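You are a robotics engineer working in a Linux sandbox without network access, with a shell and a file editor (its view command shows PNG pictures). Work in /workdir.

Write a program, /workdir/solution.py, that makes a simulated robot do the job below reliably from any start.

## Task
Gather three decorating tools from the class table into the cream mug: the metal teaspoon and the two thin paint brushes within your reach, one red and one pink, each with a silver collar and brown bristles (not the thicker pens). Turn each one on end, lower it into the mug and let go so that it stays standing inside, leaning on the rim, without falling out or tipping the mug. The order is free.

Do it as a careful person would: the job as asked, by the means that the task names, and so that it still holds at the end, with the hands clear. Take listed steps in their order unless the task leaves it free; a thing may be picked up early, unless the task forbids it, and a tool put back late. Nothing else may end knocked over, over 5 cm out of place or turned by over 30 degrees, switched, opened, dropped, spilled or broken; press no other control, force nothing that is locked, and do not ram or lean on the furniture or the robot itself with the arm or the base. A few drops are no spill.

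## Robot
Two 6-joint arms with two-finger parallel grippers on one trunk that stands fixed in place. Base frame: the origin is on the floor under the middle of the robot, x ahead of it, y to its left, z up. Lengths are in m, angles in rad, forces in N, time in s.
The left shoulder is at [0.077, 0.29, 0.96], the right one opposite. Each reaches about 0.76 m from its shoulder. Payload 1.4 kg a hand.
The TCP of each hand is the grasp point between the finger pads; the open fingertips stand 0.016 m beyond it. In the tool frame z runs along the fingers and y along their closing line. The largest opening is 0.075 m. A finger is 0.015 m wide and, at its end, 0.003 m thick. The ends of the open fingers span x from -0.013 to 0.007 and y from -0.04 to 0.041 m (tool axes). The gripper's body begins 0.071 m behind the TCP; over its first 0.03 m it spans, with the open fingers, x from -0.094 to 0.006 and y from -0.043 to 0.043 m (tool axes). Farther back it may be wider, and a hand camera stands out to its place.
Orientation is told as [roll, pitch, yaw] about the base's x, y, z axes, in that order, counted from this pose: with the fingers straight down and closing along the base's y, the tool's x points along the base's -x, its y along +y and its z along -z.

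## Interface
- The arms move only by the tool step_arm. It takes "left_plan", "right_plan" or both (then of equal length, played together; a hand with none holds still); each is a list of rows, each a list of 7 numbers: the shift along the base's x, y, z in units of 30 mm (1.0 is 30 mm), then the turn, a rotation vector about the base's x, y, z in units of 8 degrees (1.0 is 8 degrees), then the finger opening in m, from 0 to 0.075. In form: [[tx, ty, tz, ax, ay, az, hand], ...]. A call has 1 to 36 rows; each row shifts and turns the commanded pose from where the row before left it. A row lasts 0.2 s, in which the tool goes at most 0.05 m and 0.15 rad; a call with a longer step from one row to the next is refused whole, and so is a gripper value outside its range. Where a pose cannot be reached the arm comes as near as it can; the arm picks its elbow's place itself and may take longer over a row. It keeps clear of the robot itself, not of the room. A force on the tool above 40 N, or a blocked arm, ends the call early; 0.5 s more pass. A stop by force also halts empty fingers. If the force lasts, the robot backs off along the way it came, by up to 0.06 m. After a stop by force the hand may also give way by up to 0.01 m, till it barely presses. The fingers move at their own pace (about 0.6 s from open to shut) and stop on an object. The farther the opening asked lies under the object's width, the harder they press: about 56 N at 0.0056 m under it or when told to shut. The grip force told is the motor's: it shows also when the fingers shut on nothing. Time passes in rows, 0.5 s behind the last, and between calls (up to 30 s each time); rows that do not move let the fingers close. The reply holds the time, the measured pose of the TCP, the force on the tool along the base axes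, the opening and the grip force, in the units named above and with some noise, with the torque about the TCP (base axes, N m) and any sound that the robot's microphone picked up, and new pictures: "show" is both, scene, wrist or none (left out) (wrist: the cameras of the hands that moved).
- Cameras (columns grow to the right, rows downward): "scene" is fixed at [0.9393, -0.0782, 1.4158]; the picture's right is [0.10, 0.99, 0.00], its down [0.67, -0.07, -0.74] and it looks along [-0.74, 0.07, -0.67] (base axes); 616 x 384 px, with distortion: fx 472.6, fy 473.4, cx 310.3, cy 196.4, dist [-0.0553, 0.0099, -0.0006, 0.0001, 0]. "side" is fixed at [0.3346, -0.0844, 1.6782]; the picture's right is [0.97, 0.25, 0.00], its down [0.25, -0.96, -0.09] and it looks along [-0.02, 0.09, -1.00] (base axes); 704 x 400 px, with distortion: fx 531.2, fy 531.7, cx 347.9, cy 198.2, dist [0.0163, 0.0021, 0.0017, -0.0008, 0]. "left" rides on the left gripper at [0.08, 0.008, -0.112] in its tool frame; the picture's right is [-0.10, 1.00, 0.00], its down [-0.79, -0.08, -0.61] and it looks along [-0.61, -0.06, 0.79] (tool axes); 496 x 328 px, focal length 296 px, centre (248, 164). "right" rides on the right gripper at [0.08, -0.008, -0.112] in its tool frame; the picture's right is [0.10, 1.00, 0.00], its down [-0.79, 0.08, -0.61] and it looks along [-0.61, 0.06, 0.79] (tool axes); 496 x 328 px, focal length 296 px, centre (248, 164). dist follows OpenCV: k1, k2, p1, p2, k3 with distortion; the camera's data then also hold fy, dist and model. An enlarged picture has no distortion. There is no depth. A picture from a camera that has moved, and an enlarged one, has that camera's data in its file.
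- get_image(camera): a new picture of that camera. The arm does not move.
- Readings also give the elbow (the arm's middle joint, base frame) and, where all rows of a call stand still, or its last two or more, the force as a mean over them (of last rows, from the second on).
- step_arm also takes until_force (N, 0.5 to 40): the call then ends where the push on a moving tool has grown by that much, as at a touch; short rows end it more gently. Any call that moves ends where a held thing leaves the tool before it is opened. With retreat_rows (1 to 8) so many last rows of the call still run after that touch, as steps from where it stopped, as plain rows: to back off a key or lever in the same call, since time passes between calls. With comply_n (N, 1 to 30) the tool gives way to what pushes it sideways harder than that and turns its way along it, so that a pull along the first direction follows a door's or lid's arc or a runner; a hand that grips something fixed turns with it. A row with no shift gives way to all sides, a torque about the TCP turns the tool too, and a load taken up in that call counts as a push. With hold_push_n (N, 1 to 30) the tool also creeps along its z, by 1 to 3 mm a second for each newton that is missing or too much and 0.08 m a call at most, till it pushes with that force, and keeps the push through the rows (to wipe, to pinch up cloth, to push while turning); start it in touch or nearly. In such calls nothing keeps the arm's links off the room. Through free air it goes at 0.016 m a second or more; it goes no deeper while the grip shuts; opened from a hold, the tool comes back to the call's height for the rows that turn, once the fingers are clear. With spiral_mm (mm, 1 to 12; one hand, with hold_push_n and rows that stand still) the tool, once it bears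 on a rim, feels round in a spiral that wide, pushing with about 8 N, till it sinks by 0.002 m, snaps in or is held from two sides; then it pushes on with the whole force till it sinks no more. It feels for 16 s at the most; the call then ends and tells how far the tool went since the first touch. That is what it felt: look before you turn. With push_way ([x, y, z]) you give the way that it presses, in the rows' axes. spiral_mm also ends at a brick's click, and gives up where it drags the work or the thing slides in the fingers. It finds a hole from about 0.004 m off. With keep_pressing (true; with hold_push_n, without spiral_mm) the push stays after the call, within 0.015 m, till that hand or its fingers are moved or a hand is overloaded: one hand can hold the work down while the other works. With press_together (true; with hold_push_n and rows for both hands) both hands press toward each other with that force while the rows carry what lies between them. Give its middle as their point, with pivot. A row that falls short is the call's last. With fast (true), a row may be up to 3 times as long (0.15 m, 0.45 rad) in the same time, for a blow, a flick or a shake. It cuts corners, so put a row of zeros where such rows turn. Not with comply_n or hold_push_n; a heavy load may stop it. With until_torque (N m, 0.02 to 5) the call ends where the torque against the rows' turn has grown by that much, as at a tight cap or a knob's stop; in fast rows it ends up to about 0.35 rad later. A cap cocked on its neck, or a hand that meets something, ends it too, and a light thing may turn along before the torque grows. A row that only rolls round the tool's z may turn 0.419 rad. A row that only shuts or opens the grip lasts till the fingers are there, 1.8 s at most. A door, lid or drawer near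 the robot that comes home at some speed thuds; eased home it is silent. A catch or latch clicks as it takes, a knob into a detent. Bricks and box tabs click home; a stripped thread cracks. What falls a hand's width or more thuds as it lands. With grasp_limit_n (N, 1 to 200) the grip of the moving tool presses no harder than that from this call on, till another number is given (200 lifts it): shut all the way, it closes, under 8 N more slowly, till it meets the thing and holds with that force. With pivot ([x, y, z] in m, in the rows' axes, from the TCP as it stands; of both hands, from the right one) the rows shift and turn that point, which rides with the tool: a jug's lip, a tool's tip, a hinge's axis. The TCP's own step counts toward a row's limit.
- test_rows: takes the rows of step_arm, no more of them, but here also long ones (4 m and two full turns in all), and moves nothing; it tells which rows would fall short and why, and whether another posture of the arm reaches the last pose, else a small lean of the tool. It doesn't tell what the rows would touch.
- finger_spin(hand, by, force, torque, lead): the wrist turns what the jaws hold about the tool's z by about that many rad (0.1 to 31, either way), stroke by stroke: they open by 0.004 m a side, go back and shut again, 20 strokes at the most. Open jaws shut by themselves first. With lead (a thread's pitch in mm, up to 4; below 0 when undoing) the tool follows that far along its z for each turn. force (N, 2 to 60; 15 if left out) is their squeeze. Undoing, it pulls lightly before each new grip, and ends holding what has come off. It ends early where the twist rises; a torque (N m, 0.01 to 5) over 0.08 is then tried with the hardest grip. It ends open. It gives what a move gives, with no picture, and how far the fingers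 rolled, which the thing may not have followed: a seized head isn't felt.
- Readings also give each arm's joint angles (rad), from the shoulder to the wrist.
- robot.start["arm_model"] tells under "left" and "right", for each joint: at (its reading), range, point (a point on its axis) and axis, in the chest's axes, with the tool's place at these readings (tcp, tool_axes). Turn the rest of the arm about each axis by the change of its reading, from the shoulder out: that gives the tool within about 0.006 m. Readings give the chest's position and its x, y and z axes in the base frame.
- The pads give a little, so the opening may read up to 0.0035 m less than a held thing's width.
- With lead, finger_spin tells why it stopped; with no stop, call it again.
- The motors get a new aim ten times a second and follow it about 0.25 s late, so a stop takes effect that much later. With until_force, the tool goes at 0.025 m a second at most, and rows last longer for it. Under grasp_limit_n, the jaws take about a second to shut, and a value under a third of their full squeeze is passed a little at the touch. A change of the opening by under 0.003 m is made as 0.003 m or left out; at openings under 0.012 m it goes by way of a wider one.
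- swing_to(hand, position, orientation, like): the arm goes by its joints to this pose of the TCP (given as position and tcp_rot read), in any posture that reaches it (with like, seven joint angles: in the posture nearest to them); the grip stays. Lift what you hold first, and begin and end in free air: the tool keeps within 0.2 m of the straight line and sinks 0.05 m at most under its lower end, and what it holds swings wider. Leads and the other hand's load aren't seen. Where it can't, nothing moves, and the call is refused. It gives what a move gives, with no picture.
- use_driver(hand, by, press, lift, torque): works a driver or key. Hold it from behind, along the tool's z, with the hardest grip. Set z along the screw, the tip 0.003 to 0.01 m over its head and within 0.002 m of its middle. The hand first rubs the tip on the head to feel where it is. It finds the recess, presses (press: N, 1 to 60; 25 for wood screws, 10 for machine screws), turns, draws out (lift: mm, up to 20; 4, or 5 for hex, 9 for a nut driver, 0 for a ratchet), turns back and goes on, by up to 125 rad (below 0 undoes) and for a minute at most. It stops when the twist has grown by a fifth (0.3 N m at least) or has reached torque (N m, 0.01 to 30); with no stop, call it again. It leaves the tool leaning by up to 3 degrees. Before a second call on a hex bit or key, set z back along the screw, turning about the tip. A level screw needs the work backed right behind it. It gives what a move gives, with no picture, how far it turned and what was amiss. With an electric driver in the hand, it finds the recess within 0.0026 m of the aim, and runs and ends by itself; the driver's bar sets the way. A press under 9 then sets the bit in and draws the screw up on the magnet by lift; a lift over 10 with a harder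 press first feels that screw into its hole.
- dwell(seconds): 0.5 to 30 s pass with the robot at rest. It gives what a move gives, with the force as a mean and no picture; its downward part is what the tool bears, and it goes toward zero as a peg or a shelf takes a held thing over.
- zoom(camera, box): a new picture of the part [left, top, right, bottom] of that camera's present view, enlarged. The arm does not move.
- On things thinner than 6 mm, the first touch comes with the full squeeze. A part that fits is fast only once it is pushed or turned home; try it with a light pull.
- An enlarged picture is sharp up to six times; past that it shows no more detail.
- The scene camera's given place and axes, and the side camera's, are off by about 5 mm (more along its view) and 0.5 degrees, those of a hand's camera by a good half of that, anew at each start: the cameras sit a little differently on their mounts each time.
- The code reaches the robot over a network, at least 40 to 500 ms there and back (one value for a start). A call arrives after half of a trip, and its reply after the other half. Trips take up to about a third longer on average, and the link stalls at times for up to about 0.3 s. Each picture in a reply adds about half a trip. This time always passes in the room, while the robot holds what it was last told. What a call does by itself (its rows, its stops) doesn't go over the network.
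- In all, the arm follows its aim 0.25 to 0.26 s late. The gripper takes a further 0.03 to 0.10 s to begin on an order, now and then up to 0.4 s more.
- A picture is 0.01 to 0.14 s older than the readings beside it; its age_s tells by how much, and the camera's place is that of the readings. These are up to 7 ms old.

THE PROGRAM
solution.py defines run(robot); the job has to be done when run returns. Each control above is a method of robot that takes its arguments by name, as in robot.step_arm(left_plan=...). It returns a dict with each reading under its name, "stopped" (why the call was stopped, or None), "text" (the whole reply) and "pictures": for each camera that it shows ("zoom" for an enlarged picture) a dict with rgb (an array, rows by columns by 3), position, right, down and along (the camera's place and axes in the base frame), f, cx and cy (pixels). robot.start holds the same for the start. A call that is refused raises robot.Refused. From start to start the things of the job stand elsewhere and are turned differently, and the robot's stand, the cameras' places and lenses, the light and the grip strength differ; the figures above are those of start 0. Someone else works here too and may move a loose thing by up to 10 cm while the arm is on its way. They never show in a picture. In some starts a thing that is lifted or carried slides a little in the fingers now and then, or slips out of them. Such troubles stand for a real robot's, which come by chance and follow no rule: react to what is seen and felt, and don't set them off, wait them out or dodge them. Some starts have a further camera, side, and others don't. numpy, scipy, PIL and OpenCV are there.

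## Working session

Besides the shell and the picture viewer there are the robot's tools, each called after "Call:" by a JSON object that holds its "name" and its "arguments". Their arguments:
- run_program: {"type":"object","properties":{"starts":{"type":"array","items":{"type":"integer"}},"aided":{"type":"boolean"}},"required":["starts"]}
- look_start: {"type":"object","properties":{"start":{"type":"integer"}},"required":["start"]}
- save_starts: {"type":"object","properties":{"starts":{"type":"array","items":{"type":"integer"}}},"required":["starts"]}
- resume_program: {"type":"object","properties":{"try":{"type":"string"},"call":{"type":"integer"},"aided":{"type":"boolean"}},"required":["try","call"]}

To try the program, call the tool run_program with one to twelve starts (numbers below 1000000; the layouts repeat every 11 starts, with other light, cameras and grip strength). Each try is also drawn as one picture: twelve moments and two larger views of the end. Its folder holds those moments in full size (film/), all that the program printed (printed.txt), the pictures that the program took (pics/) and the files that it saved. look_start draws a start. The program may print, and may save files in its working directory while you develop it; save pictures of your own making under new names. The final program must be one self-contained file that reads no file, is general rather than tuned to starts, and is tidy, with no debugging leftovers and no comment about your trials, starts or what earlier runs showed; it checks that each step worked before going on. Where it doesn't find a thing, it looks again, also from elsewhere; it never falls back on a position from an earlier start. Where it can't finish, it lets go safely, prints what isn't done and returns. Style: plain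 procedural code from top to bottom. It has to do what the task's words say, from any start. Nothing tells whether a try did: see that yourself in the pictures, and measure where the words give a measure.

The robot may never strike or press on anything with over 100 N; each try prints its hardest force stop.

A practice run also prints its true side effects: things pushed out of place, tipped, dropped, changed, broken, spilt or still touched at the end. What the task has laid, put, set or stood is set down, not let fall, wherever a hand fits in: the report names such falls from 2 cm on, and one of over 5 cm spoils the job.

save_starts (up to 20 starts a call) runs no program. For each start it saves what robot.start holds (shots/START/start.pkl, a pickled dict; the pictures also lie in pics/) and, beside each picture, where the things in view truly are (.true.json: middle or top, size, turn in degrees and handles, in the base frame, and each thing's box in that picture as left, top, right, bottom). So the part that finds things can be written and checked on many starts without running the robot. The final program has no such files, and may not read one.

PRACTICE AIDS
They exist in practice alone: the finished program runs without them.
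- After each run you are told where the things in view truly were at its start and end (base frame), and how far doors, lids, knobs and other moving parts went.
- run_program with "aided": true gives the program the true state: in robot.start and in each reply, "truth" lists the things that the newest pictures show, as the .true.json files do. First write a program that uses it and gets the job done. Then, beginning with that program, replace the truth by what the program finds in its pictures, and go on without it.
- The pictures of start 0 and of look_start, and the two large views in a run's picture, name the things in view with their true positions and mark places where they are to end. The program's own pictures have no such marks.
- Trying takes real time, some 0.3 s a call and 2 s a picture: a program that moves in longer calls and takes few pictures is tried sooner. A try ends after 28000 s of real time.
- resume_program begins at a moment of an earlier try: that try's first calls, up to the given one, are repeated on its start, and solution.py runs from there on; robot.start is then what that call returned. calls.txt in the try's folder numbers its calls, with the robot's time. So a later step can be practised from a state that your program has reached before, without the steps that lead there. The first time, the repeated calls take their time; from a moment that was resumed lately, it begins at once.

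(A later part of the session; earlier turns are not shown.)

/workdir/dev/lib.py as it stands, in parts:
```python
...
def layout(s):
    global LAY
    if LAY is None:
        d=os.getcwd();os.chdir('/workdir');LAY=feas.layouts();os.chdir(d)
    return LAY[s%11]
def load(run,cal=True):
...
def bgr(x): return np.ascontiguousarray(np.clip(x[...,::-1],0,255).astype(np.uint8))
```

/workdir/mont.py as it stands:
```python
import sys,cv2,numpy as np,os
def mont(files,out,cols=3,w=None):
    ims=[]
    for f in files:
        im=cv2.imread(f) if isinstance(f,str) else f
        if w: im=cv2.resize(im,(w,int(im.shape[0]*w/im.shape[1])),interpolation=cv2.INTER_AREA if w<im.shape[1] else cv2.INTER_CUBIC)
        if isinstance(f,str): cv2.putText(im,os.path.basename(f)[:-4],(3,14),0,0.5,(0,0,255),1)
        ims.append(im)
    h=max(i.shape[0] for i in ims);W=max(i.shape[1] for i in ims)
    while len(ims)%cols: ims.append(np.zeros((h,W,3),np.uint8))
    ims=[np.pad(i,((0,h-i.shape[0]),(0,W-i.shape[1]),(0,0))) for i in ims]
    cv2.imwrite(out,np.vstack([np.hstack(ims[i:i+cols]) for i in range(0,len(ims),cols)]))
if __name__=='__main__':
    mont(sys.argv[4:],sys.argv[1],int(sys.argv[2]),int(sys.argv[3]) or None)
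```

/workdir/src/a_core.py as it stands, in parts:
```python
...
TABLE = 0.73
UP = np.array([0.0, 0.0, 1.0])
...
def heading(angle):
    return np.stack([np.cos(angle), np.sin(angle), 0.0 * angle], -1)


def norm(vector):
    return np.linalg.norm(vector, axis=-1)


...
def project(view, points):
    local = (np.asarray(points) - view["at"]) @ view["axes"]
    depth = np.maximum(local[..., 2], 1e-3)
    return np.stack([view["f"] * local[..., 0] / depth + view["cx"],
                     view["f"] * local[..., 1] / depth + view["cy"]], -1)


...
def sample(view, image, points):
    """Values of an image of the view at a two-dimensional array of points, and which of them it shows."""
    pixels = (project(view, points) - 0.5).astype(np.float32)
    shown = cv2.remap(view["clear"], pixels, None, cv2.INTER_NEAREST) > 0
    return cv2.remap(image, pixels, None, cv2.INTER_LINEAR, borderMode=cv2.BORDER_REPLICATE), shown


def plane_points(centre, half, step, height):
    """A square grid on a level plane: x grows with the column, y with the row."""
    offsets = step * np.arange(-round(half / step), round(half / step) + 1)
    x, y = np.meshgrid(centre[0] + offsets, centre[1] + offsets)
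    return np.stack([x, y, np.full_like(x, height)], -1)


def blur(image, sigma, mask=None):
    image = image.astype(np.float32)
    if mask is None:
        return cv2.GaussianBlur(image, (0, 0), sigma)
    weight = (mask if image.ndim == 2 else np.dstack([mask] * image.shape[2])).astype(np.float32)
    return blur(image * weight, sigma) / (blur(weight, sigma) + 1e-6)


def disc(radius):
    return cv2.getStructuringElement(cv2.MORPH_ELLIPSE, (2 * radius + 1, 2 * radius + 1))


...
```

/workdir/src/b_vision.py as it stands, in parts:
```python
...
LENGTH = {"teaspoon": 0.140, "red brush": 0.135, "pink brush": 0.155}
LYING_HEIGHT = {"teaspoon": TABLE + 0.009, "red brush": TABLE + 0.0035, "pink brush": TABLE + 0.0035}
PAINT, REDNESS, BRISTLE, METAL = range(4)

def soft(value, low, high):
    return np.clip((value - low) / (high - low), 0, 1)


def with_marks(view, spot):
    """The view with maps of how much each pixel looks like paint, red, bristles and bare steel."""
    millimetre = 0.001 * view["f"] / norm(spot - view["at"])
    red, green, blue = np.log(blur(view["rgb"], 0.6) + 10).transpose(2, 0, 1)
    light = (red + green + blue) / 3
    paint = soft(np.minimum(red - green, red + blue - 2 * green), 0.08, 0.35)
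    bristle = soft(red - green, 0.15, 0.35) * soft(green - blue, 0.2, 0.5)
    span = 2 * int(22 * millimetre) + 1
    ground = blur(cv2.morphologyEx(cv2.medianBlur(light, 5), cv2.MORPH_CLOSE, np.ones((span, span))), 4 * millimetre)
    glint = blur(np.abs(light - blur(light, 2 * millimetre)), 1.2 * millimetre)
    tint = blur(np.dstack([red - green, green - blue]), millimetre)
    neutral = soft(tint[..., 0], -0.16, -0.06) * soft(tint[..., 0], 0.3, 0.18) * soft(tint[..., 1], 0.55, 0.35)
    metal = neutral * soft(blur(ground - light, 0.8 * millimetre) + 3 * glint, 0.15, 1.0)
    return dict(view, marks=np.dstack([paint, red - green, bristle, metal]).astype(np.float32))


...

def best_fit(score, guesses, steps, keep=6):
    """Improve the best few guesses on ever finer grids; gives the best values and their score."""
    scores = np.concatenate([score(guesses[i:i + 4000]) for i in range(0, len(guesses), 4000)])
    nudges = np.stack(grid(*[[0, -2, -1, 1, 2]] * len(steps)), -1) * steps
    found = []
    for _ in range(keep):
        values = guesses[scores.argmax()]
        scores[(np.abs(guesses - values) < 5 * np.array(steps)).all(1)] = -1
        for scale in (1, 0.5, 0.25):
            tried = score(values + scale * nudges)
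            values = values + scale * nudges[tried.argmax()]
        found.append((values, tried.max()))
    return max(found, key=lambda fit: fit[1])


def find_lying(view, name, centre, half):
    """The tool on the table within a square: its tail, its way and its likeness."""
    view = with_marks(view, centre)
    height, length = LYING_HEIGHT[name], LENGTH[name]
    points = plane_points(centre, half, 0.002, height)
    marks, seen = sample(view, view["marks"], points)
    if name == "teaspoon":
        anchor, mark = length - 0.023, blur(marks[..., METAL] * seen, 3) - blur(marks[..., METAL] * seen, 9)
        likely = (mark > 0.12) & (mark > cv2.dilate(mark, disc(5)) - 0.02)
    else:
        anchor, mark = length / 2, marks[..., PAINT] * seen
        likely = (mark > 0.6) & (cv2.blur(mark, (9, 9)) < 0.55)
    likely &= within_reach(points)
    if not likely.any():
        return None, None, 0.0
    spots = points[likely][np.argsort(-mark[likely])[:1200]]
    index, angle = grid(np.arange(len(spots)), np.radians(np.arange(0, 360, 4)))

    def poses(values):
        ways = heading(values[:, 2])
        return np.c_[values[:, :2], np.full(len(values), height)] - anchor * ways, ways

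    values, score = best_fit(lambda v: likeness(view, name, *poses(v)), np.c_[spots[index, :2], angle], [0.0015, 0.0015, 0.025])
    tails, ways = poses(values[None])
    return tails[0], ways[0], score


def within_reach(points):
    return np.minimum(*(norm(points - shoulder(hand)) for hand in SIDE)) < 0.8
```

```bash
cd /workdir && python3 - <<'E'
s=open('src/b_vision.py').read()
a=s.index('def with_marks');b=s.index('def best_fit')
s=s[:a]+'''def balanced(view):
    """Log colours of the view, with the grey of the table cloth and the mat made neutral."""
    colours = np.log(blur(view["rgb"], 0.6) + 10)
    some = colours[::4, ::4][view["clear"][::4, ::4] > 0]
    grey = some[(np.ptp(some, axis=1) < 0.3) & (some[:, 1] > np.median(some[:, 1]))]
    return colours - (np.median(grey, 0) if len(grey) > 200 else np.median(some))


def with_marks(view, spot):
    """The view with maps of how much each pixel looks like paint, red, bristles and bare steel."""
    millimetre = 0.001 * view["f"] / norm(spot - view["at"])
    red, green, blue = balanced(view).transpose(2, 0, 1)
    light = (red + green + blue) / 3
    paint = soft(np.minimum(red - green, red + blue - 2 * green), 0.06, 0.36)
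    span = 2 * int(22 * millimetre) + 1
    ground = blur(cv2.morphologyEx(cv2.medianBlur(light, 5), cv2.MORPH_CLOSE, np.ones((span, span))), 4 * millimetre)
    glint = blur(np.abs(light - blur(light, 2 * millimetre)), 1.2 * millimetre)
    tint = blur(np.dstack([red - green, green - blue]), millimetre)
    neutral = soft(tint[..., 0], -0.14, -0.05) * soft(tint[..., 0], 0.25, 0.14) * soft(tint[..., 1], 0.45, 0.25)
    metal = neutral * soft(blur(ground - light, 0.8 * millimetre) + 3 * glint, 0.15, 0.9)
    return dict(view, marks=np.dstack([paint, red - green, (red - green) / 0.15, metal]).astype(np.float32))


def tool_parts(name):
    """Each part's mark, stations along the tool, offsets of its inside and surround, and weight.

    A negative weight stands for places where the mark has to be absent.
    """
    length = LENGTH[name]
    if name == "teaspoon":
        return [(METAL, np.linspace(0.004, 0.088, 15), 0.001, 0.009, 1),
                (METAL, np.linspace(0.105, 0.131, 5), 0.007, 0.02, 1),
                (METAL, np.array([-0.008, -0.004, length + 0.005, length + 0.009]), 0.0, 0.02, -0.7)]
    return [(PAINT, np.linspace(0.003, length - 0.037, 16), 0.001, 0.007, 1),
            (METAL, length - np.array([0.028, 0.023, 0.018]), 0.001, 0.008, 0.2),
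            (BRISTLE, length - np.array([0.009, 0.006]), 0.0, 0.007, 0.4),
            (PAINT, np.r_[-0.008, -0.003, length - np.array([0.031, 0.025, 0.019])], 0.0, 0.02, -1)]


def likeness(view, name, tails, ways, in_sight=None):
    """How well a marked view shows the tool in each of the poses, from 0 to 1."""
    across = np.cross(tails - view["at"], ways)
    across /= norm(across)[:, None]
    result = np.ones(len(tails))
    for mark, stations, inside, outside, weight in tool_parts(name):
        spine = tails[:, None] + stations[:, None] * ways[:, None]
        points = spine[:, :, None] + np.array([-inside, inside, -outside, outside])[:, None] * across[:, None, None]
        values, shown = sample(view, view["marks"], points.reshape(len(tails), -1, 3))
        values, shown = values.reshape(len(tails), -1, 4, 4), shown.reshape(len(tails), -1, 4)
        seen = shown[..., :2].all(-1) if in_sight is None else shown[..., :2].all(-1) & in_sight(spine)
        contrast = np.clip(values[..., :2, mark].mean(-1) - (values[..., 2:, mark] * shown[..., 2:]).max(-1), 0, 1)
        evidence = np.where(seen, contrast if weight > 0 else 1 - contrast, 0.3 if weight > 0 else 0.8).mean(1)
        if mark == PAINT and weight > 0:
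            redder = soft((values[..., :2, REDNESS].mean(-1) * seen).max(1), 0.52, 0.66)
            evidence *= 0.5 + 0.5 * (redder if name == "red brush" else 1 - redder)
        result *= 1 - abs(weight) * (1 - evidence)
    return result


'''+s[b:]
open('src/b_vision.py','w').write(s)
E
cat > t8.py <<'E'
exec(open('dev/lib.py').read())
K={'teaspoon':'spoon','red brush':'red','pink brush':'pink'}
def blank(v,c,u,L):
    v=dict(v,clear=v['clear'].copy());n=np.cross(UP,u)
    cv2.fillConvexPoly(v['clear'],project(v,[c+a*(L/2+0.02)*u+b*0.025*n for a,b in((1,1),(1,-1),(-1,-1),(-1,1))]).astype(np.int32),0);return v
for s in range(12):
    rig,views,log=load(f'006_start{s}')
    v=rig['survey'];txt=''
    for name,k in K.items():
        c,u,L=layout(s)[k];t=time.time()
        tail,way,sc=find_lying(v,name,np.array([0.5,0,TABLE]),0.5)
        t2,w2,f=find_lying(blank(v,c,u,L),name,np.array([0.5,0,TABLE]),0.5)
        txt+=f" | {k} {sc:.2f}/{f:.2f} {((tail+way*L/2-c)*1000).round()[:2]} {np.degrees(np.arctan2(np.cross(u,way)[2],u@way)):.1f}"
        if k=='spoon' and f>0: txt+=f' {(t2+0.117*w2).round(2)[:2]}'
    print(s,txt)
    txt=''
    for v in views:
        if v['camera']=='scene': continue
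        for name,k in K.items():
            if (k=='spoon')!=(v['camera']=='right'): continue
            c,u,L=layout(s)[k]
            vis=sample(v,v['rgb'],(c+np.linspace(-L/2,L/2,20)[:,None]*u)[None])[1].mean()
            tail,way,sc=find_lying(v,name,c,0.12)
            txt+=f" {k[0]}{vis:.1f}:{sc:.2f}"
            if tail is not None and (norm(tail+way*L/2-c)>0.02 or u@way<0.98): txt+='!'
    print('     ',txt)
E
python3 t8.py
```

```text
0  | spoon 0.83/0.39 [-10.   2.] 1.0 [0.21 0.04] | red 0.95/0.38 [-14.   2.] 0.3 | pink 0.94/0.53 [-14.   2.] -0.4
       r0.9:0.87 p1.0:0.82 r0.8:0.82 p1.0:0.92 r0.9:0.94 p1.0:0.83 s1.0:0.55 s1.0:0.77! s1.0:0.70
1  | spoon 0.69/0.36 [-7.  2.] -0.4 [ 0.08 -0.44] | red 0.94/0.36 [-5. -1.] -0.3 | pink 0.91/0.39 [-3. -1.] -0.1
       r0.9:0.60 p0.8:0.68 r1.0:0.93 p0.6:0.54! r0.8:0.59 p1.0:0.84 s1.0:0.97 s1.0:0.71 s1.0:0.94
2  | spoon 0.51/0.24 [8. 6.] 1.0 [0.1  0.43] | red 0.83/0.37 [-1.  5.] -0.0 | pink 0.91/0.35 [0. 8.] 1.2
       r1.0:0.81 p1.0:0.72 r0.9:0.69 p1.0:0.83 r0.7:0.54 p1.0:0.83 s1.0:0.55 s1.0:0.54 s1.0:0.59
3  | spoon 0.58/0.30 [0. 2.] 1.4 [ 0.73 -0.09] | red 0.98/0.39 [-1. -4.] -0.2 | pink 0.92/0.43 [-1. -6.] -0.4
       r0.9:0.74 p0.5:0.41 r1.0:0.90 p0.9:0.73 r0.2:0.12! p0.9:0.72 s1.0:0.61 s1.0:0.54 s1.0:0.62
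4  | spoon 0.50/0.38 [ 1. -2.] -0.9 [ 0.29 -0.03] | red 0.91/0.38 [-1. -2.] -0.8 | pink 0.92/0.48 [-2. -2.] -0.3
       r0.6:0.39 p0.9:0.80 r0.9:0.76 p0.5:0.42 r0.7:0.61 p0.8:0.67 s1.0:0.68 s1.0:0.27 s1.0:0.73
5  | spoon 0.62/0.30 [ 9. 14.] 3.4 [0.7  0.08] | red 0.94/0.42 [4. 7.] 1.6 | pink 0.95/0.41 [4. 6.] 1.1
       r1.0:0.86 p1.0:0.82 r1.0:0.86 p1.0:0.80 r1.0:0.85 p1.0:0.91 s1.0:0.22! s0.9:0.59 s1.0:0.43
6  | spoon 0.71/0.48 [ 0. -3.] -0.8 [0.3  0.42] | red 0.94/0.38 [ 6. -7.] -1.4 | pink 0.89/0.40 [ 9. -7.] -1.3
       r1.0:0.85 p0.8:0.57 r1.0:0.79 p0.7:0.67 r0.6:0.48 p0.8:0.77 s1.0:0.78 s1.0:0.46 s1.0:0.73
7  | spoon 0.47/0.43 [8. 2.] -1.7 [ 0.42 -0.09] | red 0.87/0.35 [9. 1.] 0.0 | pink 0.87/0.45 [10.  1.] 0.1
       r1.0:0.87 p1.0:0.92 r1.0:0.86 p0.7:0.59 r0.8:0.70 p1.0:0.95 s1.0:0.44 s1.0:0.27 s1.0:0.45
8  | spoon 0.59/0.47 [-5. -0.] 3.0 [0.11 0.1 ] | red 0.61/0.22 [-8. -4.] 1.1 | pink 0.48/0.41 [-25. -36.] -178.2
       r1.0:0.87 p1.0:0.79 r0.8:0.79 p1.0:0.91 r1.0:0.93 p1.0:0.90 s1.0:0.62 s1.0:0.68 s1.0:0.63
9  | spoon 0.74/0.42 [ 3. 10.] -1.8 [0.26 0.5 ] | red 0.85/0.32 [3. 7.] -0.1 | pink 0.74/0.60 [4. 6.] -0.4
       r0.7:0.61 p1.0:0.89 r1.0:0.82 p0.6:0.52 r0.6:0.62 p0.7:0.66 s0.9:0.45 s1.0:0.57 s1.0:0.66
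10  | spoon 0.73/0.43 [-5.  1.] 0.4 [0.22 0.46] | red 0.92/0.41 [-6.  1.] -0.7 | pink 0.89/0.47 [-9.  1.] 1.3
       r0.6:0.33 p0.8:0.75 r1.0:0.85 p0.8:0.51 r0.6:0.46 p0.8:0.64 s1.0:0.72 s1.0:0.59 s1.0:0.50
11  | spoon 0.83/0.40 [-8. -1.] 0.3 [ 0.35 -0.11] | red 0.48/0.39 [-37. -25.] -177.6 | pink 0.93/0.57 [-15.  -1.] -0.1
       r0.8:0.88 p1.0:0.86! r0.8:0.86 p1.0:0.92 r1.0:0.94 p1.0:0.87 s1.0:0.35 s1.0:0.61 s1.0:0.52
```

```bash
cd /workdir && sed -i 's/(cv2.blur(mark, (9, 9)) < 0.55)/(cv2.blur(mark, (13, 13)) < 0.6)/' src/b_vision.py && cat > t10.py <<'E'
exec(open('dev/lib.py').read())
def blank(v,c,u,L):
    v=dict(v,clear=v['clear'].copy());n=np.cross(UP,u)
    cv2.fillConvexPoly(v['clear'],project(v,[c+a*(L/2+0.02)*u+b*0.025*n for a,b in((1,1),(1,-1),(-1,-1),(-1,1))]).astype(np.int32),0);return v
def strip(v,tail,u,sc):
    n=np.cross(UP,u);a,b=np.meshgrid(np.arange(-0.02,0.16,0.0007),np.arange(-0.03,0.03,0.0007));P=tail+a[...,None]*u+b[...,None]*n
    v=with_marks(v,tail);im=np.hstack([bgr(sample(v,v['rgb'],P)[0]),bgr(sample(v,v['marks'][...,[3,3,3]]*255,P)[0])])
    cv2.putText(im,sc,(3,14),0,0.5,(0,0,255),1);return im
ims=[]
for s in (0,2,4,5,6,7,8,9,11):
    rig,views,log=load(f'006_start{s}')
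    v=rig['survey'];c,u,L=layout(s)['spoon']
    t,w,sc=find_lying(v,'teaspoon',np.array([0.5,0,TABLE]),0.5);ims.append(strip(v,t,w,f'{s} {sc:.2f}'))
    t,w,sc=find_lying(blank(v,c,u,L),'teaspoon',np.array([0.5,0,TABLE]),0.5);ims.append(strip(v,t,w,f'false {sc:.2f}'))
    r=[(find_lying(v,'teaspoon',c,0.12),v) for v in views if v['camera']=='right'];(t,w,sc),v=min(r,key=lambda x:x[0][2])
    ims.append(strip(v,c-u*0.07,u,f'wrist {sc:.2f}'))
mont(ims,'v/m.png',3)
E
python3 t10.py
```

```text
(no output)
```

View /workdir/v/m.png

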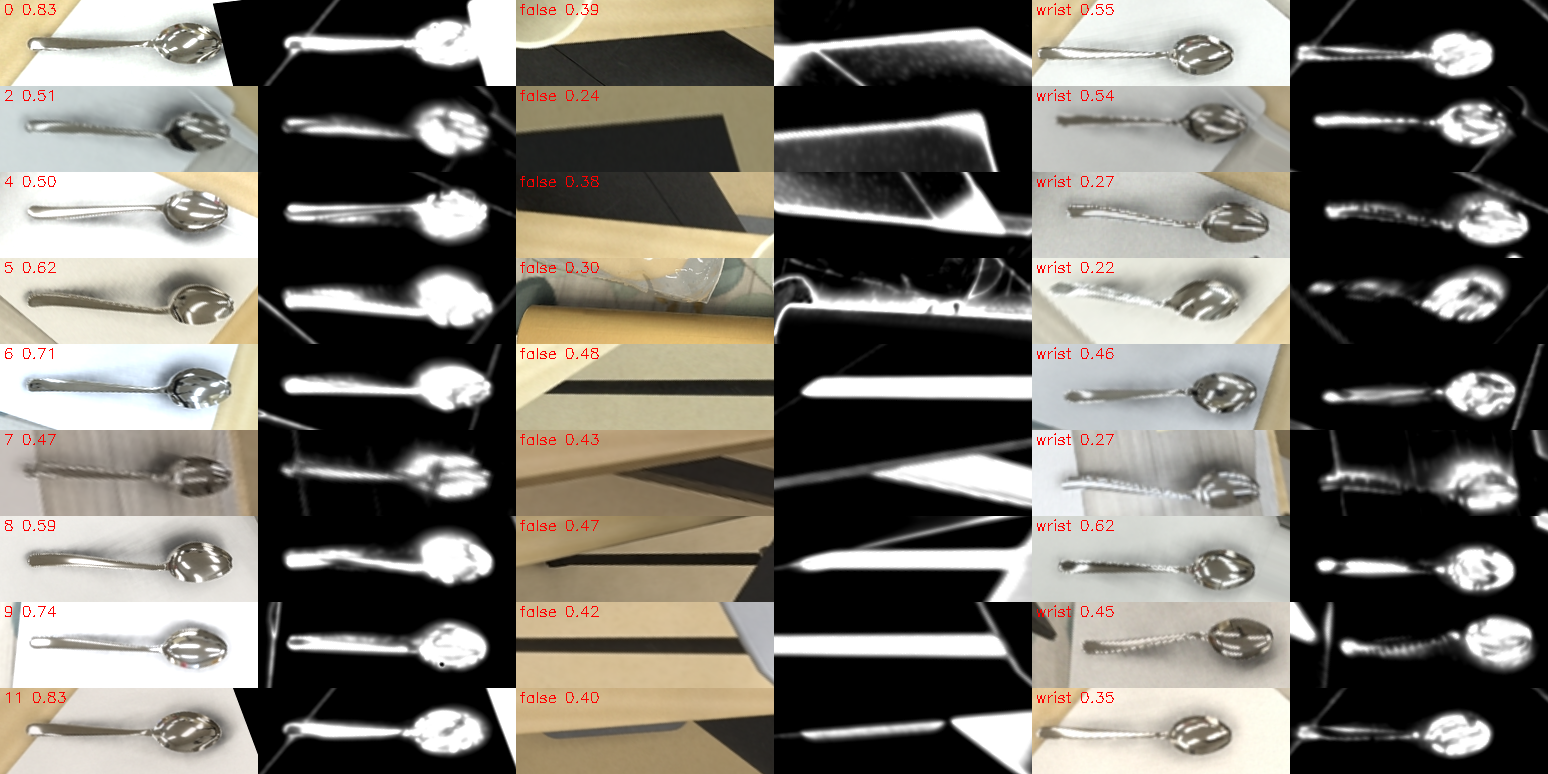

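```bash
cd /workdir && python3 - <<'E'
s=open('src/b_vision.py').read()
a=s.index('def with_marks');b=s.index('def likeness')
s=s[:a]+'''def with_marks(view, spot):
    """The view with maps of how much each pixel looks like paint, is red, looks like steel and glints."""
    millimetre = 0.001 * view["f"] / norm(spot - view["at"])
    red, green, blue = balanced(view).transpose(2, 0, 1)
    light = (red + green + blue) / 3
    paint = soft(np.minimum(red - green, red + blue - 2 * green), 0.06, 0.36)
    detail = np.abs(light - blur(light, 2 * millimetre, view["clear"]))
    tint = blur(np.dstack([red - green, green - blue]), millimetre)
    neutral = soft(tint[..., 0], -0.14, -0.05) * soft(tint[..., 0], 0.25, 0.14) * soft(tint[..., 1], 0.45, 0.25)
    metal = neutral * (np.clip(-blur(light, 0.8 * millimetre), 0, 1) + 3 * blur(detail, 1.2 * millimetre)) / 0.5
    glint = blur(detail, 2.5 * millimetre) / 0.07
    return dict(view, marks=np.dstack([paint, (red - green) / 0.15, metal, glint]).astype(np.float32))


def tool_parts(name):
    """Each part's mark, stations along the tool, offsets of its inside and surround, and weight.

    A negative weight stands for places where the mark has to be absent.
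    """
    length = LENGTH[name]
    if name == "teaspoon":
        return [(METAL, np.linspace(0.003, 0.088, 15), 0.0015, 0.01, 1),
                (METAL, np.linspace(0.105, 0.131, 5), 0.008, 0.021, 1),
                (GLINT, np.linspace(0.107, 0.129, 4), 0.002, 0.024, 0.8),
                (METAL, np.array([-0.011, -0.007, -0.003]), 0.0, 0.01, -0.5),
                (METAL, length + np.array([0.005, 0.009, 0.013]), 0.0, 0.01, -0.5)]
    return [(PAINT, np.linspace(0.003, length - 0.037, 16), 0.001, 0.007, 1),
            (METAL, length - np.array([0.028, 0.023, 0.018]), 0.001, 0.008, 0.2),
            (REDNESS, length - np.array([0.009, 0.006]), 0.0, 0.007, 0.4),
            (PAINT, np.r_[-0.008, -0.003, length - np.array([0.031, 0.025, 0.019])], 0.0, 0.02, -1)]


'''+s[b:]
s=s.replace('PAINT, REDNESS, BRISTLE, METAL = range(4)','PAINT, REDNESS, METAL, GLINT = range(4)').replace('.max(1), 0.52, 0.66)','.max(1), 3.5, 4.4)')
s=s.replace('''        anchor, mark = length - 0.023, blur(marks[..., METAL] * seen, 3) - blur(marks[..., METAL] * seen, 9)
        likely = (mark > 0.12) & (mark > cv2.dilate(mark, disc(5)) - 0.02)''','''        steel = np.minimum(marks[..., METAL], marks[..., GLINT]) * seen
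        anchor, mark = length - 0.023, blur(steel, 3) - blur(steel, 9)
        likely = (mark > 0.15) & (mark > 0.9 * cv2.dilate(mark, disc(5)))''')
open('src/b_vision.py','w').write(s)
E
python3 t8.py
```

```text
0  | spoon 0.90/0.34 [-13.  -1.] 0.2 [ 0.32 -0.08] | red 1.00/0.40 [-15.   2.] 0.6 | pink 0.99/0.53 [-15.   2.] -0.1
       r0.9:0.90 p1.0:0.84 r0.8:0.85 p1.0:0.98 r0.9:1.00 p1.0:0.88 s1.0:0.88 s1.0:0.95 s1.0:0.95
1  | spoon 0.99/0.45 [-9. -1.] 3.2 [0.71 0.37] | red 1.00/0.38 [-5.  0.] -0.3 | pink 0.96/0.49 [-3. -1.] -0.1
       r0.9:0.63 p0.8:0.71 r1.0:0.99 p0.6:0.57! r0.8:0.59 p1.0:0.89 s1.0:1.00 s1.0:1.00 s1.0:1.00
2  | spoon 0.82/0.54 [13.  5.] 5.0 [ 0.32 -0.37] | red 0.80/0.40 [-1.  4.] 1.1 | pink 0.97/0.34 [0. 8.] 1.2
       r1.0:0.82 p1.0:0.76 r0.9:0.70 p1.0:0.88 r0.7:0.54 p1.0:0.86 s1.0:0.93 s1.0:0.89 s1.0:0.91
3  | spoon 0.90/0.91 [-192.  715.] 112.4 [0.41 0.5 ] | red 1.00/0.42 [-1. -4.] 0.1 | pink 0.98/0.44 [-1. -6.] -0.4
       r0.9:0.75 p0.5:0.41 r1.0:0.96 p0.9:0.75 r0.2:0.12! p0.9:0.74 s1.0:0.94 s1.0:0.87 s1.0:0.95
4  | spoon 0.80/0.68 [-2. -5.] -4.5 [0.6  0.16] | red 0.97/0.41 [-1. -1.] -0.8 | pink 0.98/0.49 [-2. -2.] -0.3
       r0.6:0.39 p0.9:0.82 r0.9:0.80 p0.5:0.43 r0.7:0.64 p0.8:0.70 s1.0:0.92 s1.0:0.53 s1.0:0.84
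5  | spoon 0.90/0.42 [12. 13.] 7.7 [0.68 0.11] | red 1.00/0.43 [3. 8.] 1.3 | pink 1.00/0.44 [4. 6.] 1.4
       r1.0:0.90 p1.0:0.84 r1.0:0.90 p1.0:0.85 r1.0:0.89 p1.0:0.97 s1.0:0.44! s0.9:0.88 s1.0:0.83!
6  | spoon 1.00/1.00 [-126.  645.] -46.6 [0.31 0.42] | red 1.00/0.40 [ 7. -6.] -1.4 | pink 0.94/0.43 [10. -7.] -1.3
       r1.0:0.88 p0.8:0.58 r1.0:0.82 p0.7:0.69 r0.6:0.50 p0.8:0.80 s1.0:0.99 s1.0:0.90 s1.0:1.00
7  | spoon 0.73/0.48 [6. 3.] -2.4 [ 0.43 -0.12] | red 0.91/0.37 [11.  3.] 0.0 | pink 0.93/0.45 [10.  1.] 0.1
       r1.0:0.92 p1.0:0.98 r1.0:0.89 p0.7:0.64 r0.8:0.74 p1.0:0.98 s1.0:0.75 s1.0:0.55 s1.0:0.73
8  | spoon 1.00/1.00 [-430.  184.] -95.6 [0.19 0.06] | red 0.99/0.42 [-12.  -4.] 1.4 | pink 0.99/0.47 [-9. -5.] 1.8
       r1.0:0.91 p1.0:0.81 r0.8:0.84 p1.0:0.96 r1.0:0.98 p1.0:0.96 s1.0:0.77 s1.0:0.90 s1.0:0.86
9  | spoon 0.97/0.97 [ 3. 11.] 1.8 [0.29 0.44] | red 0.89/0.34 [3. 7.] 0.3 | pink 0.79/0.61 [4. 6.] -0.4
       r0.7:0.61 p1.0:0.95 r1.0:0.85 p0.6:0.54 r0.6:0.65 p0.7:0.69 s0.9:0.73 s1.0:0.90 s1.0:0.87
10  | spoon 1.00/1.00 [-237.  712.] 41.1 [0.22 0.46] | red 0.98/0.42 [-6.  1.] -0.7 | pink 0.93/0.51 [-9.  1.] 1.3
       r0.6:0.34 p0.8:0.78 r1.0:0.87 p0.8:0.51 r0.6:0.47 p0.8:0.68 s1.0:0.91 s1.0:0.94 s1.0:0.87
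11  | spoon 0.96/0.64 [-11.  -3.] 1.7 [ 0.35 -0.11] | red 0.99/0.41 [-14.  -0.] 0.3 | pink 0.99/0.58 [-15.  -1.] -0.1
       r0.8:0.92 p1.0:0.89! r0.8:0.89 p1.0:0.97 r1.0:1.00 p1.0:0.91 s1.0:0.67 s1.0:0.85 s1.0:0.81
```

```bash
cd /workdir && python3 - <<'E'
s=open('src/b_vision.py').read()
s=s.replace('''    metal = neutral * (np.clip(-blur(light, 0.8 * millimetre), 0, 1) + 3 * blur(detail, 1.2 * millimetre)) / 0.5
    glint = blur(detail, 2.5 * millimetre) / 0.07
''','''    metal = neutral * np.tanh((np.maximum(-blur(light, 0.8 * millimetre), 0) + 3 * blur(detail, 1.2 * millimetre)) ** 2 / 0.4)
    glint = np.tanh(blur(cv2.morphologyEx(light, cv2.MORPH_TOPHAT, disc(int(3 * millimetre) + 1)), 3 * millimetre) / 0.1)
''').replace("(GLINT, np.linspace(0.107, 0.129, 4), 0.002, 0.024, 0.8)","(GLINT, np.linspace(0.109, 0.127, 4), 0.003, 0.025, 0.8)")
open('src/b_vision.py','w').write(s)
s=open('t8.py').read()
s=s.replace("K={'teaspoon':'spoon','red brush':'red','pink brush':'pink'}","K={'teaspoon':'spoon'}")
s=s.replace("    print(s,txt)\n    txt=''\n","")
s=s.replace("print('     ',txt)","print(s,txt)")
open('t8s.py','w').write(s)
E
python3 t8s.py; python3 t10.py
```

```text
0  | spoon 0.71/0.10 [-13.   1.] 0.6 [0.26 0.41] s1.0:0.49 s1.0:0.74! s1.0:0.64
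1  | spoon 0.69/0.15 [-9.  1.] 1.4 [0.71 0.37] s1.0:0.83 s1.0:0.57 s1.0:0.79
2  | spoon 0.38/0.12 [8. 5.] 1.4 [ 0.45 -0.48] s1.0:0.49 s1.0:0.44 s1.0:0.43
3  | spoon 0.47/0.20 [1. 1.] 0.8 [ 0.73 -0.11] s1.0:0.46 s1.0:0.41 s1.0:0.50
4  | spoon 0.42/0.07 [-3. -2.] -0.5 [0.61 0.16] s1.0:0.43 s1.0:0.17 s1.0:0.50
5  | spoon 0.45/0.10 [ 9. 12.] 5.2 [0.58 0.29] s1.0:0.14 s0.9:0.56 s1.0:0.30
6  | spoon 0.68/0.31 [-0. -4.] -0.4 [ 0.64 -0.19] s1.0:0.67 s1.0:0.41 s1.0:0.64
7  | spoon 0.39/0.13 [7. 2.] -1.7 [ 0.79 -0.39] s1.0:0.35 s1.0:0.23 s1.0:0.39
8  | spoon 0.35/0.16 [-4.  1.] 2.6 [0.17 0.07] s1.0:0.49 s1.0:0.57 s1.0:0.55
9  | spoon 0.69/0.09 [1. 8.] 0.0 [0.77 0.47] s0.9:0.37 s1.0:0.54 s1.0:0.58
10  | spoon 0.69/0.14 [-7.  1.] 1.4 [ 0.58 -0.23] s1.0:0.61 s1.0:0.56 s1.0:0.47
11  | spoon 0.67/0.11 [-12.  -2.] 1.0 [0.65 0.02] s1.0:0.32! s1.0:0.60 s1.0:0.48
```

View /workdir/v/m.png

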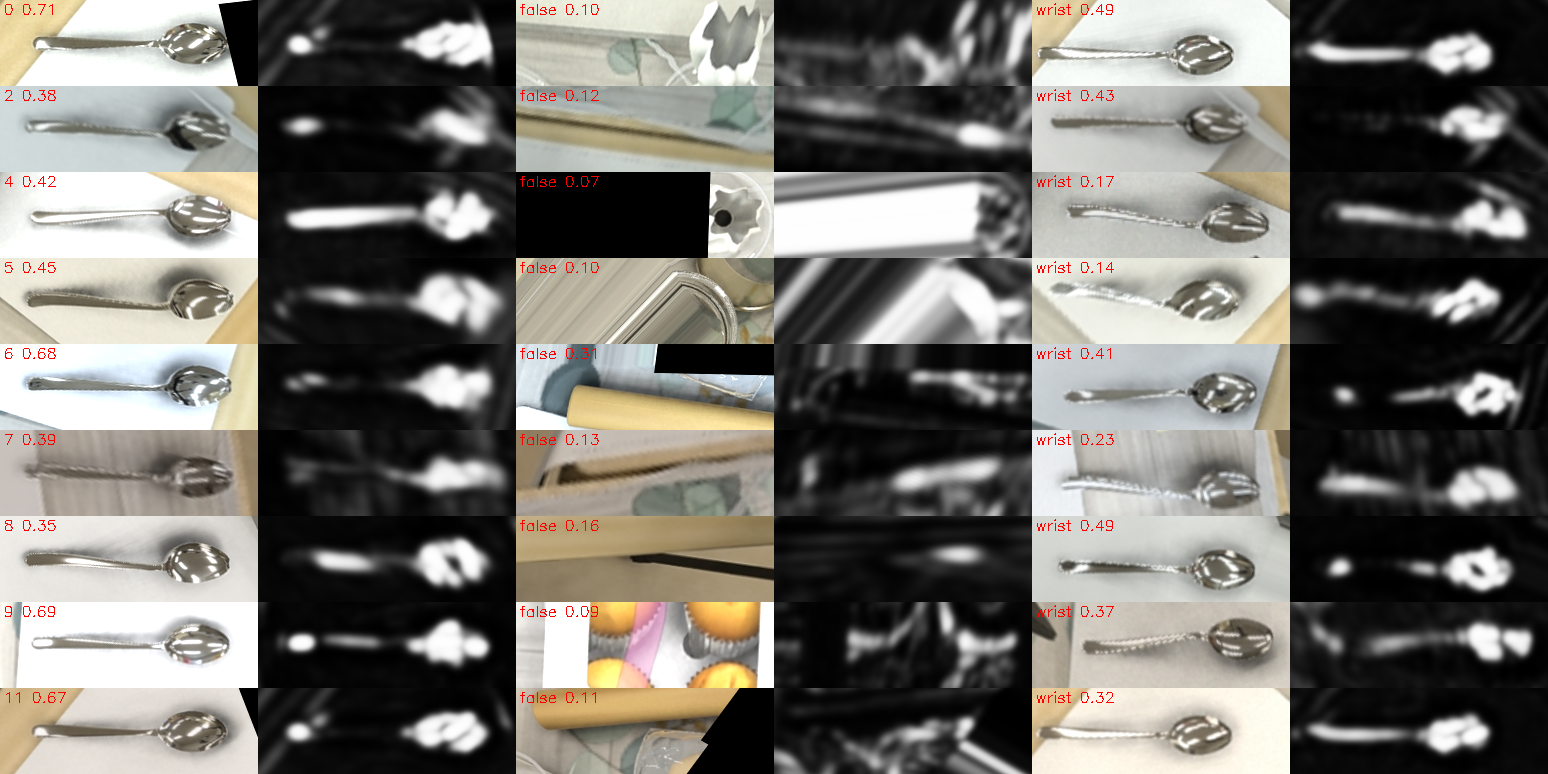

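```bash
cd /workdir && cat > t11.py <<'E'
exec(open('dev/lib.py').read())
R={};ims=[]
for s in range(12):
    rig,views,log=load(f'006_start{s}')
    c,u=layout(s)['mug']
    for v in [rig['survey']]+[v for v in views if v['camera']=='right']:
        P=plane_points(c,0.09,0.001,0.827);im,seen=sample(v,v['rgb'],P)
        if seen[50:130,50:130].mean()<0.5: continue
        b=sample(v,balanced(v),P)[0]
        f=np.dstack([(b[...,0]-b[...,1]),(b[...,1]-b[...,2]),b.mean(2)])
        ims.append(np.vstack([bgr(im),bgr(np.dstack([f[...,1]*400]*3))]))
        best=None
        ring=heading(np.linspace(0,6.283,48))
        for dx in range(-15,16):
          for dy in range(-15,16):
            g=lambda r:f[(90+dy+r*ring[:,1]).round().astype(int),(90+dx+r*ring[:,0]).round().astype(int)]
            e=np.clip(g(37)[:,2]-g(32)[:,2],0,0.3).mean()
            if best is None or e>best[0]: best=(e,dx,dy,np.median(g(37),0),np.median(g(31),0),np.median(g(20),0))
        if v['camera']=='scene' or s<4: print(s,v['camera'],round(best[0],2),best[1:3],*[x.round(2) for x in best[3:]])
mont(ims[:30],'v/m.png',10)
E
python3 t11.py
```

```text
0 scene 0.27 (-15, 3) [0.02 0.07 0.11] [ 0.04  0.15 -0.28] [ 0.05  0.17 -0.34]
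0 right 0.28 (-15, 1) [0.02 0.09 0.04] [ 0.04  0.16 -0.45] [ 0.05  0.19 -0.63]
1 scene 0.27 (-7, 4) [0.   0.05 0.12] [ 0.04  0.15 -0.26] [ 0.05  0.17 -0.34]
2 scene 0.29 (6, 3) [0.02 0.05 0.18] [ 0.04  0.12 -0.24] [ 0.04  0.15 -0.34]
3 scene 0.3 (0, -2) [0.02 0.08 0.13] [ 0.06  0.15 -0.29] [ 0.07  0.2  -0.48]
3 right 0.22 (-5, -7) [ 0.04  0.11 -0.21] [ 0.07  0.19 -0.6 ] [ 0.07  0.2  -0.71]
4 scene 0.29 (-3, 0) [0.02 0.07 0.1 ] [ 0.05  0.16 -0.34] [ 0.06  0.18 -0.46]
5 scene 0.28 (4, 8) [-0.    0.06  0.21] [ 0.03  0.12 -0.11] [ 0.04  0.15 -0.28]
6 scene 0.24 (2, -3) [0.01 0.03 0.14] [ 0.02  0.12 -0.15] [ 0.03  0.13 -0.35]
7 scene 0.3 (9, -1) [0.01 0.09 0.08] [ 0.05  0.17 -0.31] [ 0.05  0.16 -0.37]
8 scene 0.29 (-9, -2) [0.   0.05 0.1 ] [ 0.04  0.15 -0.31] [ 0.04  0.15 -0.32]
9 scene 0.27 (4, 9) [-0.01  0.02  0.08] [ 0.04  0.12 -0.35] [ 0.05  0.17 -0.64]
10 scene 0.29 (-9, 2) [-0.    0.03  0.17] [ 0.01  0.1  -0.17] [ 0.02  0.13 -0.3 ]
11 scene 0.27 (-15, 0) [0.02 0.09 0.08] [ 0.04  0.15 -0.25] [ 0.05  0.17 -0.3 ]
```

View /workdir/v/m.png

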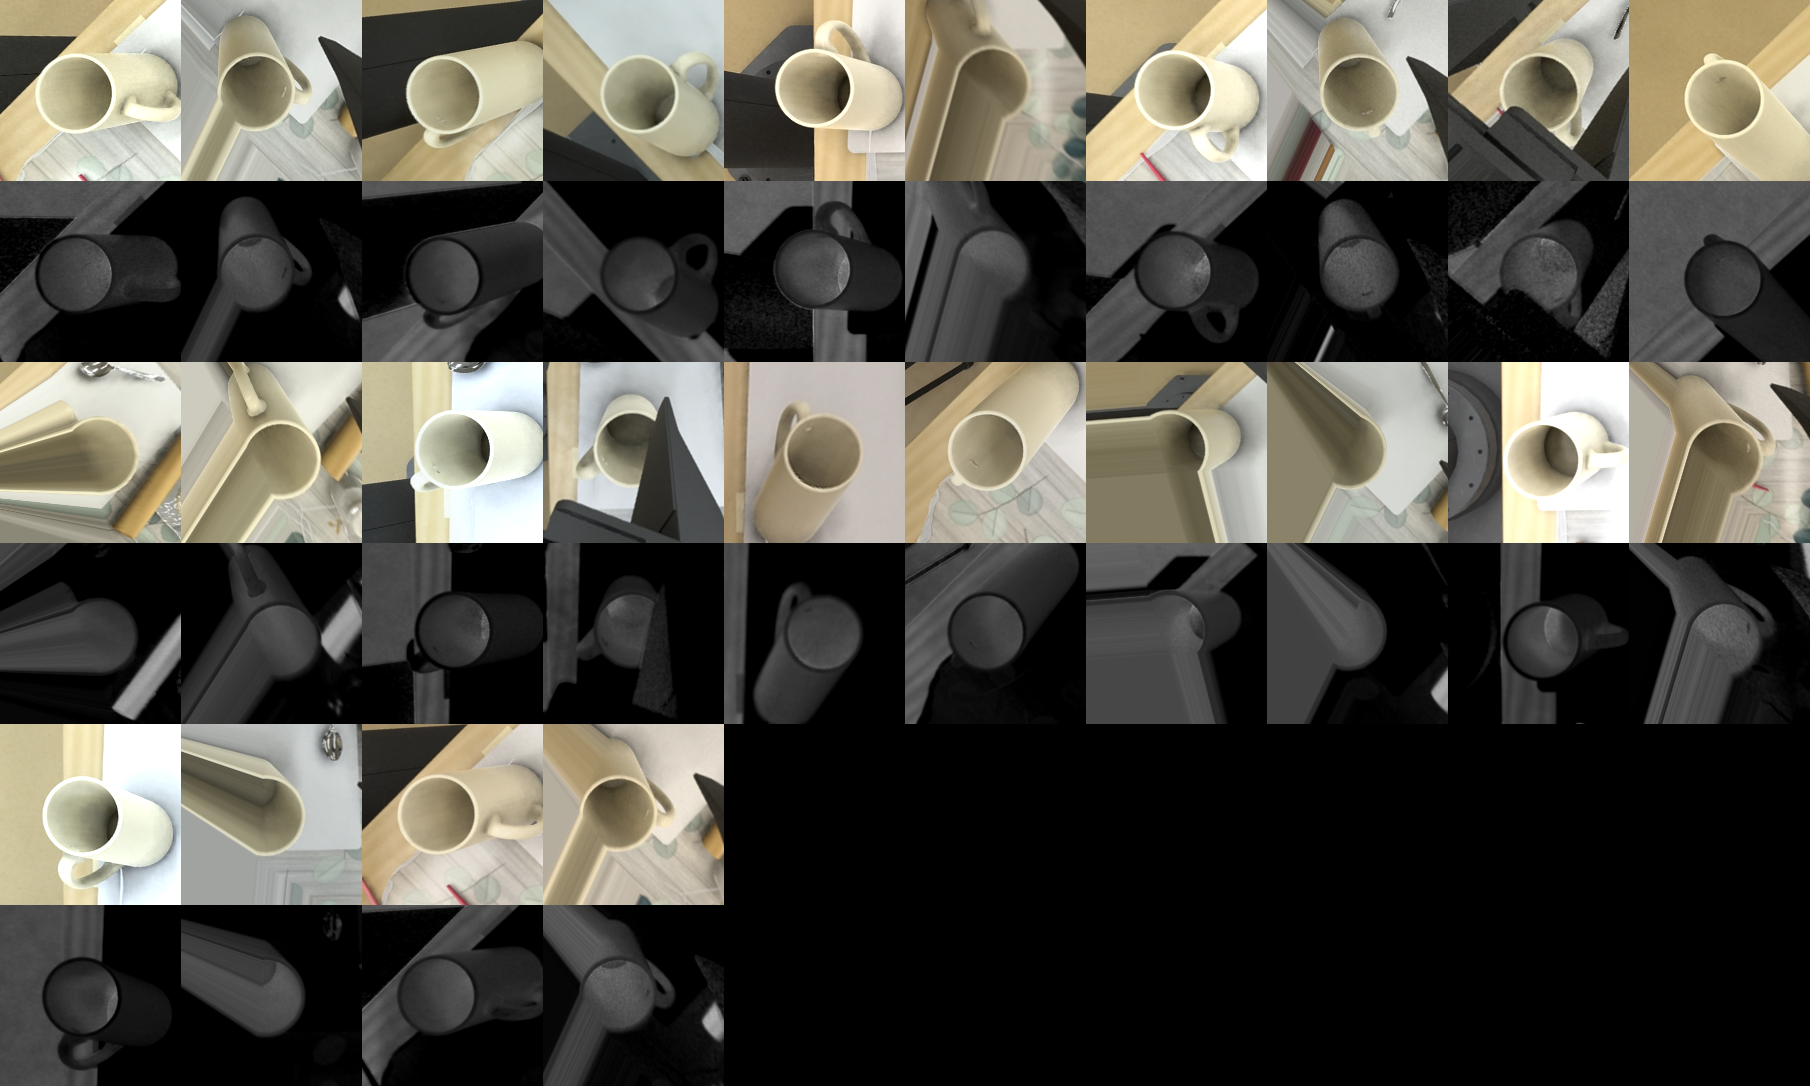

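```bash
cd /workdir && cat >> src/b_vision.py <<'E'


# ------------------------------------------------------------- seeing the mug

MUG_FLOOR, MUG_RIM, MUG_INNER, MUG_OUTER = TABLE + 0.009, TABLE + 0.097, 0.035, 0.039
MUG_HANDLE = np.array([[0.052, 0.079], [0.063, 0.072], [0.069, 0.058], [0.066, 0.044], [0.056, 0.034]])
AROUND = heading(np.radians(np.arange(0, 360, 10)))


def cream_marks(view):
    """Maps of the brightness and of how well the colour fits the mug's glaze."""
    red, green, blue = balanced(view).transpose(2, 0, 1)
    warm, yellow = blur(red - green, 1), blur(green - blue, 1)
    cream = soft(yellow, 0.03, 0.08) * soft(yellow, 0.28, 0.22) * soft(warm, -0.05, -0.01) * soft(warm, 0.13, 0.09)
    return np.dstack([green, cream]).astype(np.float32)


def find_mug(view, centre, half):
    """The mug within a square, by its bright rim round a shaded inside: the middle of its foot and its likeness."""
    marks = cream_marks(view)

    def score(values):
        middles = np.c_[values, np.full(len(values), MUG_RIM)][:, None]
        (rim, rim_seen), (wall, seen), (deep, _) = (sample(view, marks, middles + radius * AROUND)
                                                    for radius in (0.037, 0.0325, 0.026))
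        evidence = np.tanh(np.maximum(rim[..., 0] - wall[..., 0], 0) / 0.25) * np.maximum(wall[..., 1], deep[..., 1])
        return np.where(rim_seen & seen, evidence, 0.15).mean(1)

    points = plane_points(centre, half, 0.003, MUG_RIM)
    inside, seen = sample(view, marks, points)
    likely = (blur(inside[..., 1] * seen, 4) > 0.3) & within_reach(points)
    if not likely.any():
        return None, 0.0
    values, best = best_fit(score, points[likely][:, :2], [0.0015, 0.0015])
    return np.r_[values, TABLE], best


def handle_points(mug, ways):
    return mug + MUG_HANDLE[:, :1] * ways[:, None] + MUG_HANDLE[:, 1:] * UP


def handle_ways(views, mug):
    """The directions in which the mug's handle may point, as no view shows anything else there."""
    fits = np.ones(len(AROUND))
    for view in views:
        marks, seen = sample(view, cream_marks(view), handle_points(mug, AROUND))
        fits = np.minimum(fits, np.where(seen, marks[..., 1], 1).mean(1))
    return AROUND[fits > 0.7 * fits.max()]
E
cat > t12.py <<'E'
exec(open('dev/lib.py').read())
for s in range(12):
    rig,views,log=load(f'006_start{s}')
    c,u=layout(s)['mug'];v=rig['survey'];t=time.time()
    m,sc=find_mug(v,np.array([0.5,0,0]),0.5);t=time.time()-t
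    b=dict(v,clear=v['clear'].copy());cv2.fillConvexPoly(b['clear'],project(v,m+0.05*AROUND+0.097*UP).astype(np.int32),0)
    m2,f=find_mug(b,np.array([0.5,0,0]),0.5)
    txt=f"{s} {sc:.2f}/{f:.2f} {((m-c)*1000).round()[:2]} t{t:.1f} |"
    W=[w for w in views if w['camera']!='scene']
    for w in W:
        vis=sample(w,w['rgb'],(m+0.037*AROUND+0.097*UP)[None])[1].mean()
        if vis<0.3: continue
        m2,f=find_mug(w,m,0.1);txt+=f" {vis:.1f}:{f:.2f} {((m2-m)*1000).round()[:2]}"
    rel=lambda ws:sorted(np.degrees(np.arctan2(np.cross(u,ws)[:,2],ws@u)).round().astype(int).tolist())
    print(txt,'\n     ',rel(handle_ways([v],m)),rel(handle_ways([v]+W,m)))
E
python3 t12.py
```

```text
0 0.84/0.48 [-15.   3.] t0.4 | 0.5:0.48 [-2. -5.] 0.9:0.87 [ 1. -2.] 
      [-140, -130, -120, -110, -100, -40, -30, -20, -10, 0, 120, 130, 140, 150, 160, 170] [-140, 0, 130, 150, 160, 170]
1 0.84/0.51 [-7.  4.] t0.3 | 0.3:0.19 [-19.  72.] 
      [-172, -162, -152, -142, -132, -122, -32, -22, -12, -2, 8, 18, 28, 38, 48, 58, 68] [-32, -22, -12, -2, 8, 18, 28, 38, 48, 58, 68]
2 0.89/0.24 [6. 3.] t0.4 | 0.5:0.53 [2. 7.] 0.5:0.62 [0. 5.] 0.4:0.34 [-23. -55.] 
      [-145, -135, -125, -115, -105, 95, 105, 115, 125, 135, 145] [5, 125, 135, 145]
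3 0.78/0.36 [-1. -3.] t0.4 | 0.6:0.64 [ 4. -3.] 0.6:0.67 [-2. -5.] 
      [-89, -79, -9, 1] [-89, -79, -9, 1]
4 0.84/0.34 [-3. -0.] t0.3 | 0.4:0.44 [-3. -6.] 1.0:0.92 [6. 3.] 0.5:0.56 [7. 1.] 
      [-170, -160, -150, 0, 70, 80, 90, 100, 110, 130, 140, 150, 160, 170] [-180, 0, 100, 110, 130, 140, 150, 160, 170]
5 0.86/0.46 [5. 8.] t0.5 | 0.6:0.64 [ 6. -6.] 0.7:0.74 [ 5. -1.] 
      [-172, -72, -62, -52, -42, -32, -22, -12, -2, 8, 18, 38, 158, 168, 178] [-2, 8, 18]
6 0.74/0.33 [ 2. -3.] t0.4 | 0.6:0.60 [ 4. -3.] 0.5:0.35 [-47. -39.] 0.6:0.59 [-3.  0.] 
      [-6, 14, 44, 54, 64, 74, 84] [-6]
7 0.91/0.46 [10. -0.] t0.5 | 0.7:0.68 [ 3. -1.] 
      [-144, -134, -124, -114, -4, 6, 36, 46, 56, 66] [-144, -134, -124, -114, -4, 6]
8 0.88/0.48 [-9. -2.] t0.2 | 0.4:0.51 [ 3. -3.] 0.5:0.57 [-0.  1.] 
      [-174, -164, -34, -24, -14, -4, 6, 16, 26, 36, 46, 56, 66, 76, 86, 96, 106, 116, 126, 136, 146, 156, 166, 176] [-34, -24, -14, -4, 6, 16, 26, 36, 46, 56, 66, 76, 86, 146, 156, 166]
9 0.81/0.31 [4. 9.] t0.4 | 0.4:0.31 [-50.  94.] 0.3:0.15 [ 14. -18.] 0.6:0.65 [-0. -5.] 
      [-153, -143, -133, -123, -3, 117, 127, 137, 147, 167] [-3, 117, 127, 137]
10 0.89/0.31 [-9.  2.] t0.4 | 0.7:0.61 [ 2. -8.] 0.3:0.32 [ 30. -29.] 0.6:0.57 [ 5. -0.] 
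      [-8, 22, 32, 42, 52, 62, 72, 82, 92, 102, 112, 122, 132] [-8, 42, 52, 62, 72, 82, 92]
11 0.84/0.49 [-15.  -0.] t0.3 | 0.4:0.41 [-6. -4.] 0.3:0.43 [ 2. -2.] 0.8:0.81 [-1. -2.] 0.3:0.27 [ 31. -27.] 
      [-170, -140, -130, -120, -110, -100, -50, -40, -30, -20, -10, 0, 120, 130, 140, 150, 160, 170, 180] [-170, -140, -130, 140, 150, 160, 170, 180]
```

```bash
cd /workdir && python3 - <<'E'
s=open('src/b_vision.py').read()
s=s[:s.index('def handle_points')].rstrip()+'\n'
s=s.replace("MUG_HANDLE = np.array([[0.052, 0.079], [0.063, 0.072], [0.069, 0.058], [0.066, 0.044], [0.056, 0.034]])\n","HANDLE_TOP, HANDLE_OUT = TABLE + 0.086, 0.077\n")
open('src/b_vision.py','w').write(s)
exec(open('dev/lib.py').read())
A=load('006_start1')[0]['survey'];B=load('006_start9')[0]['survey']
def ray(v,p):
    k=v['rgb'].shape[1]/900;d=v['axes']@[(p[0]*k-v['cx'])/v['f'],(p[1]*k-v['cy'])/v['f'],1];return v['at'],d/norm(d)
for a,b in[((77,268),(110,1393)),((97,300),(129,1413)),((611,146),(559,1181)),((605,178),(556,1210)),((86,177),(67,1292))]:
    (o1,d1),(o2,d2)=ray(A,a),ray(B,(b[0],b[1]-1121));t=np.linalg.lstsq(np.c_[d1,-d2],o2-o1,rcond=None)[0];print(o1+t[0]*d1,o2+t[1]*d2)
E
```

```text
[ 0.203 -0.409  0.897] [ 0.204 -0.412  0.896]
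[ 0.201 -0.41   0.836] [ 0.202 -0.412  0.836]
[0.187 0.407 0.881] [0.19  0.415 0.884]
[0.202 0.397 0.828] [0.205 0.406 0.832]
[-0.026 -0.409  0.892] [-0.024 -0.412  0.892]
```

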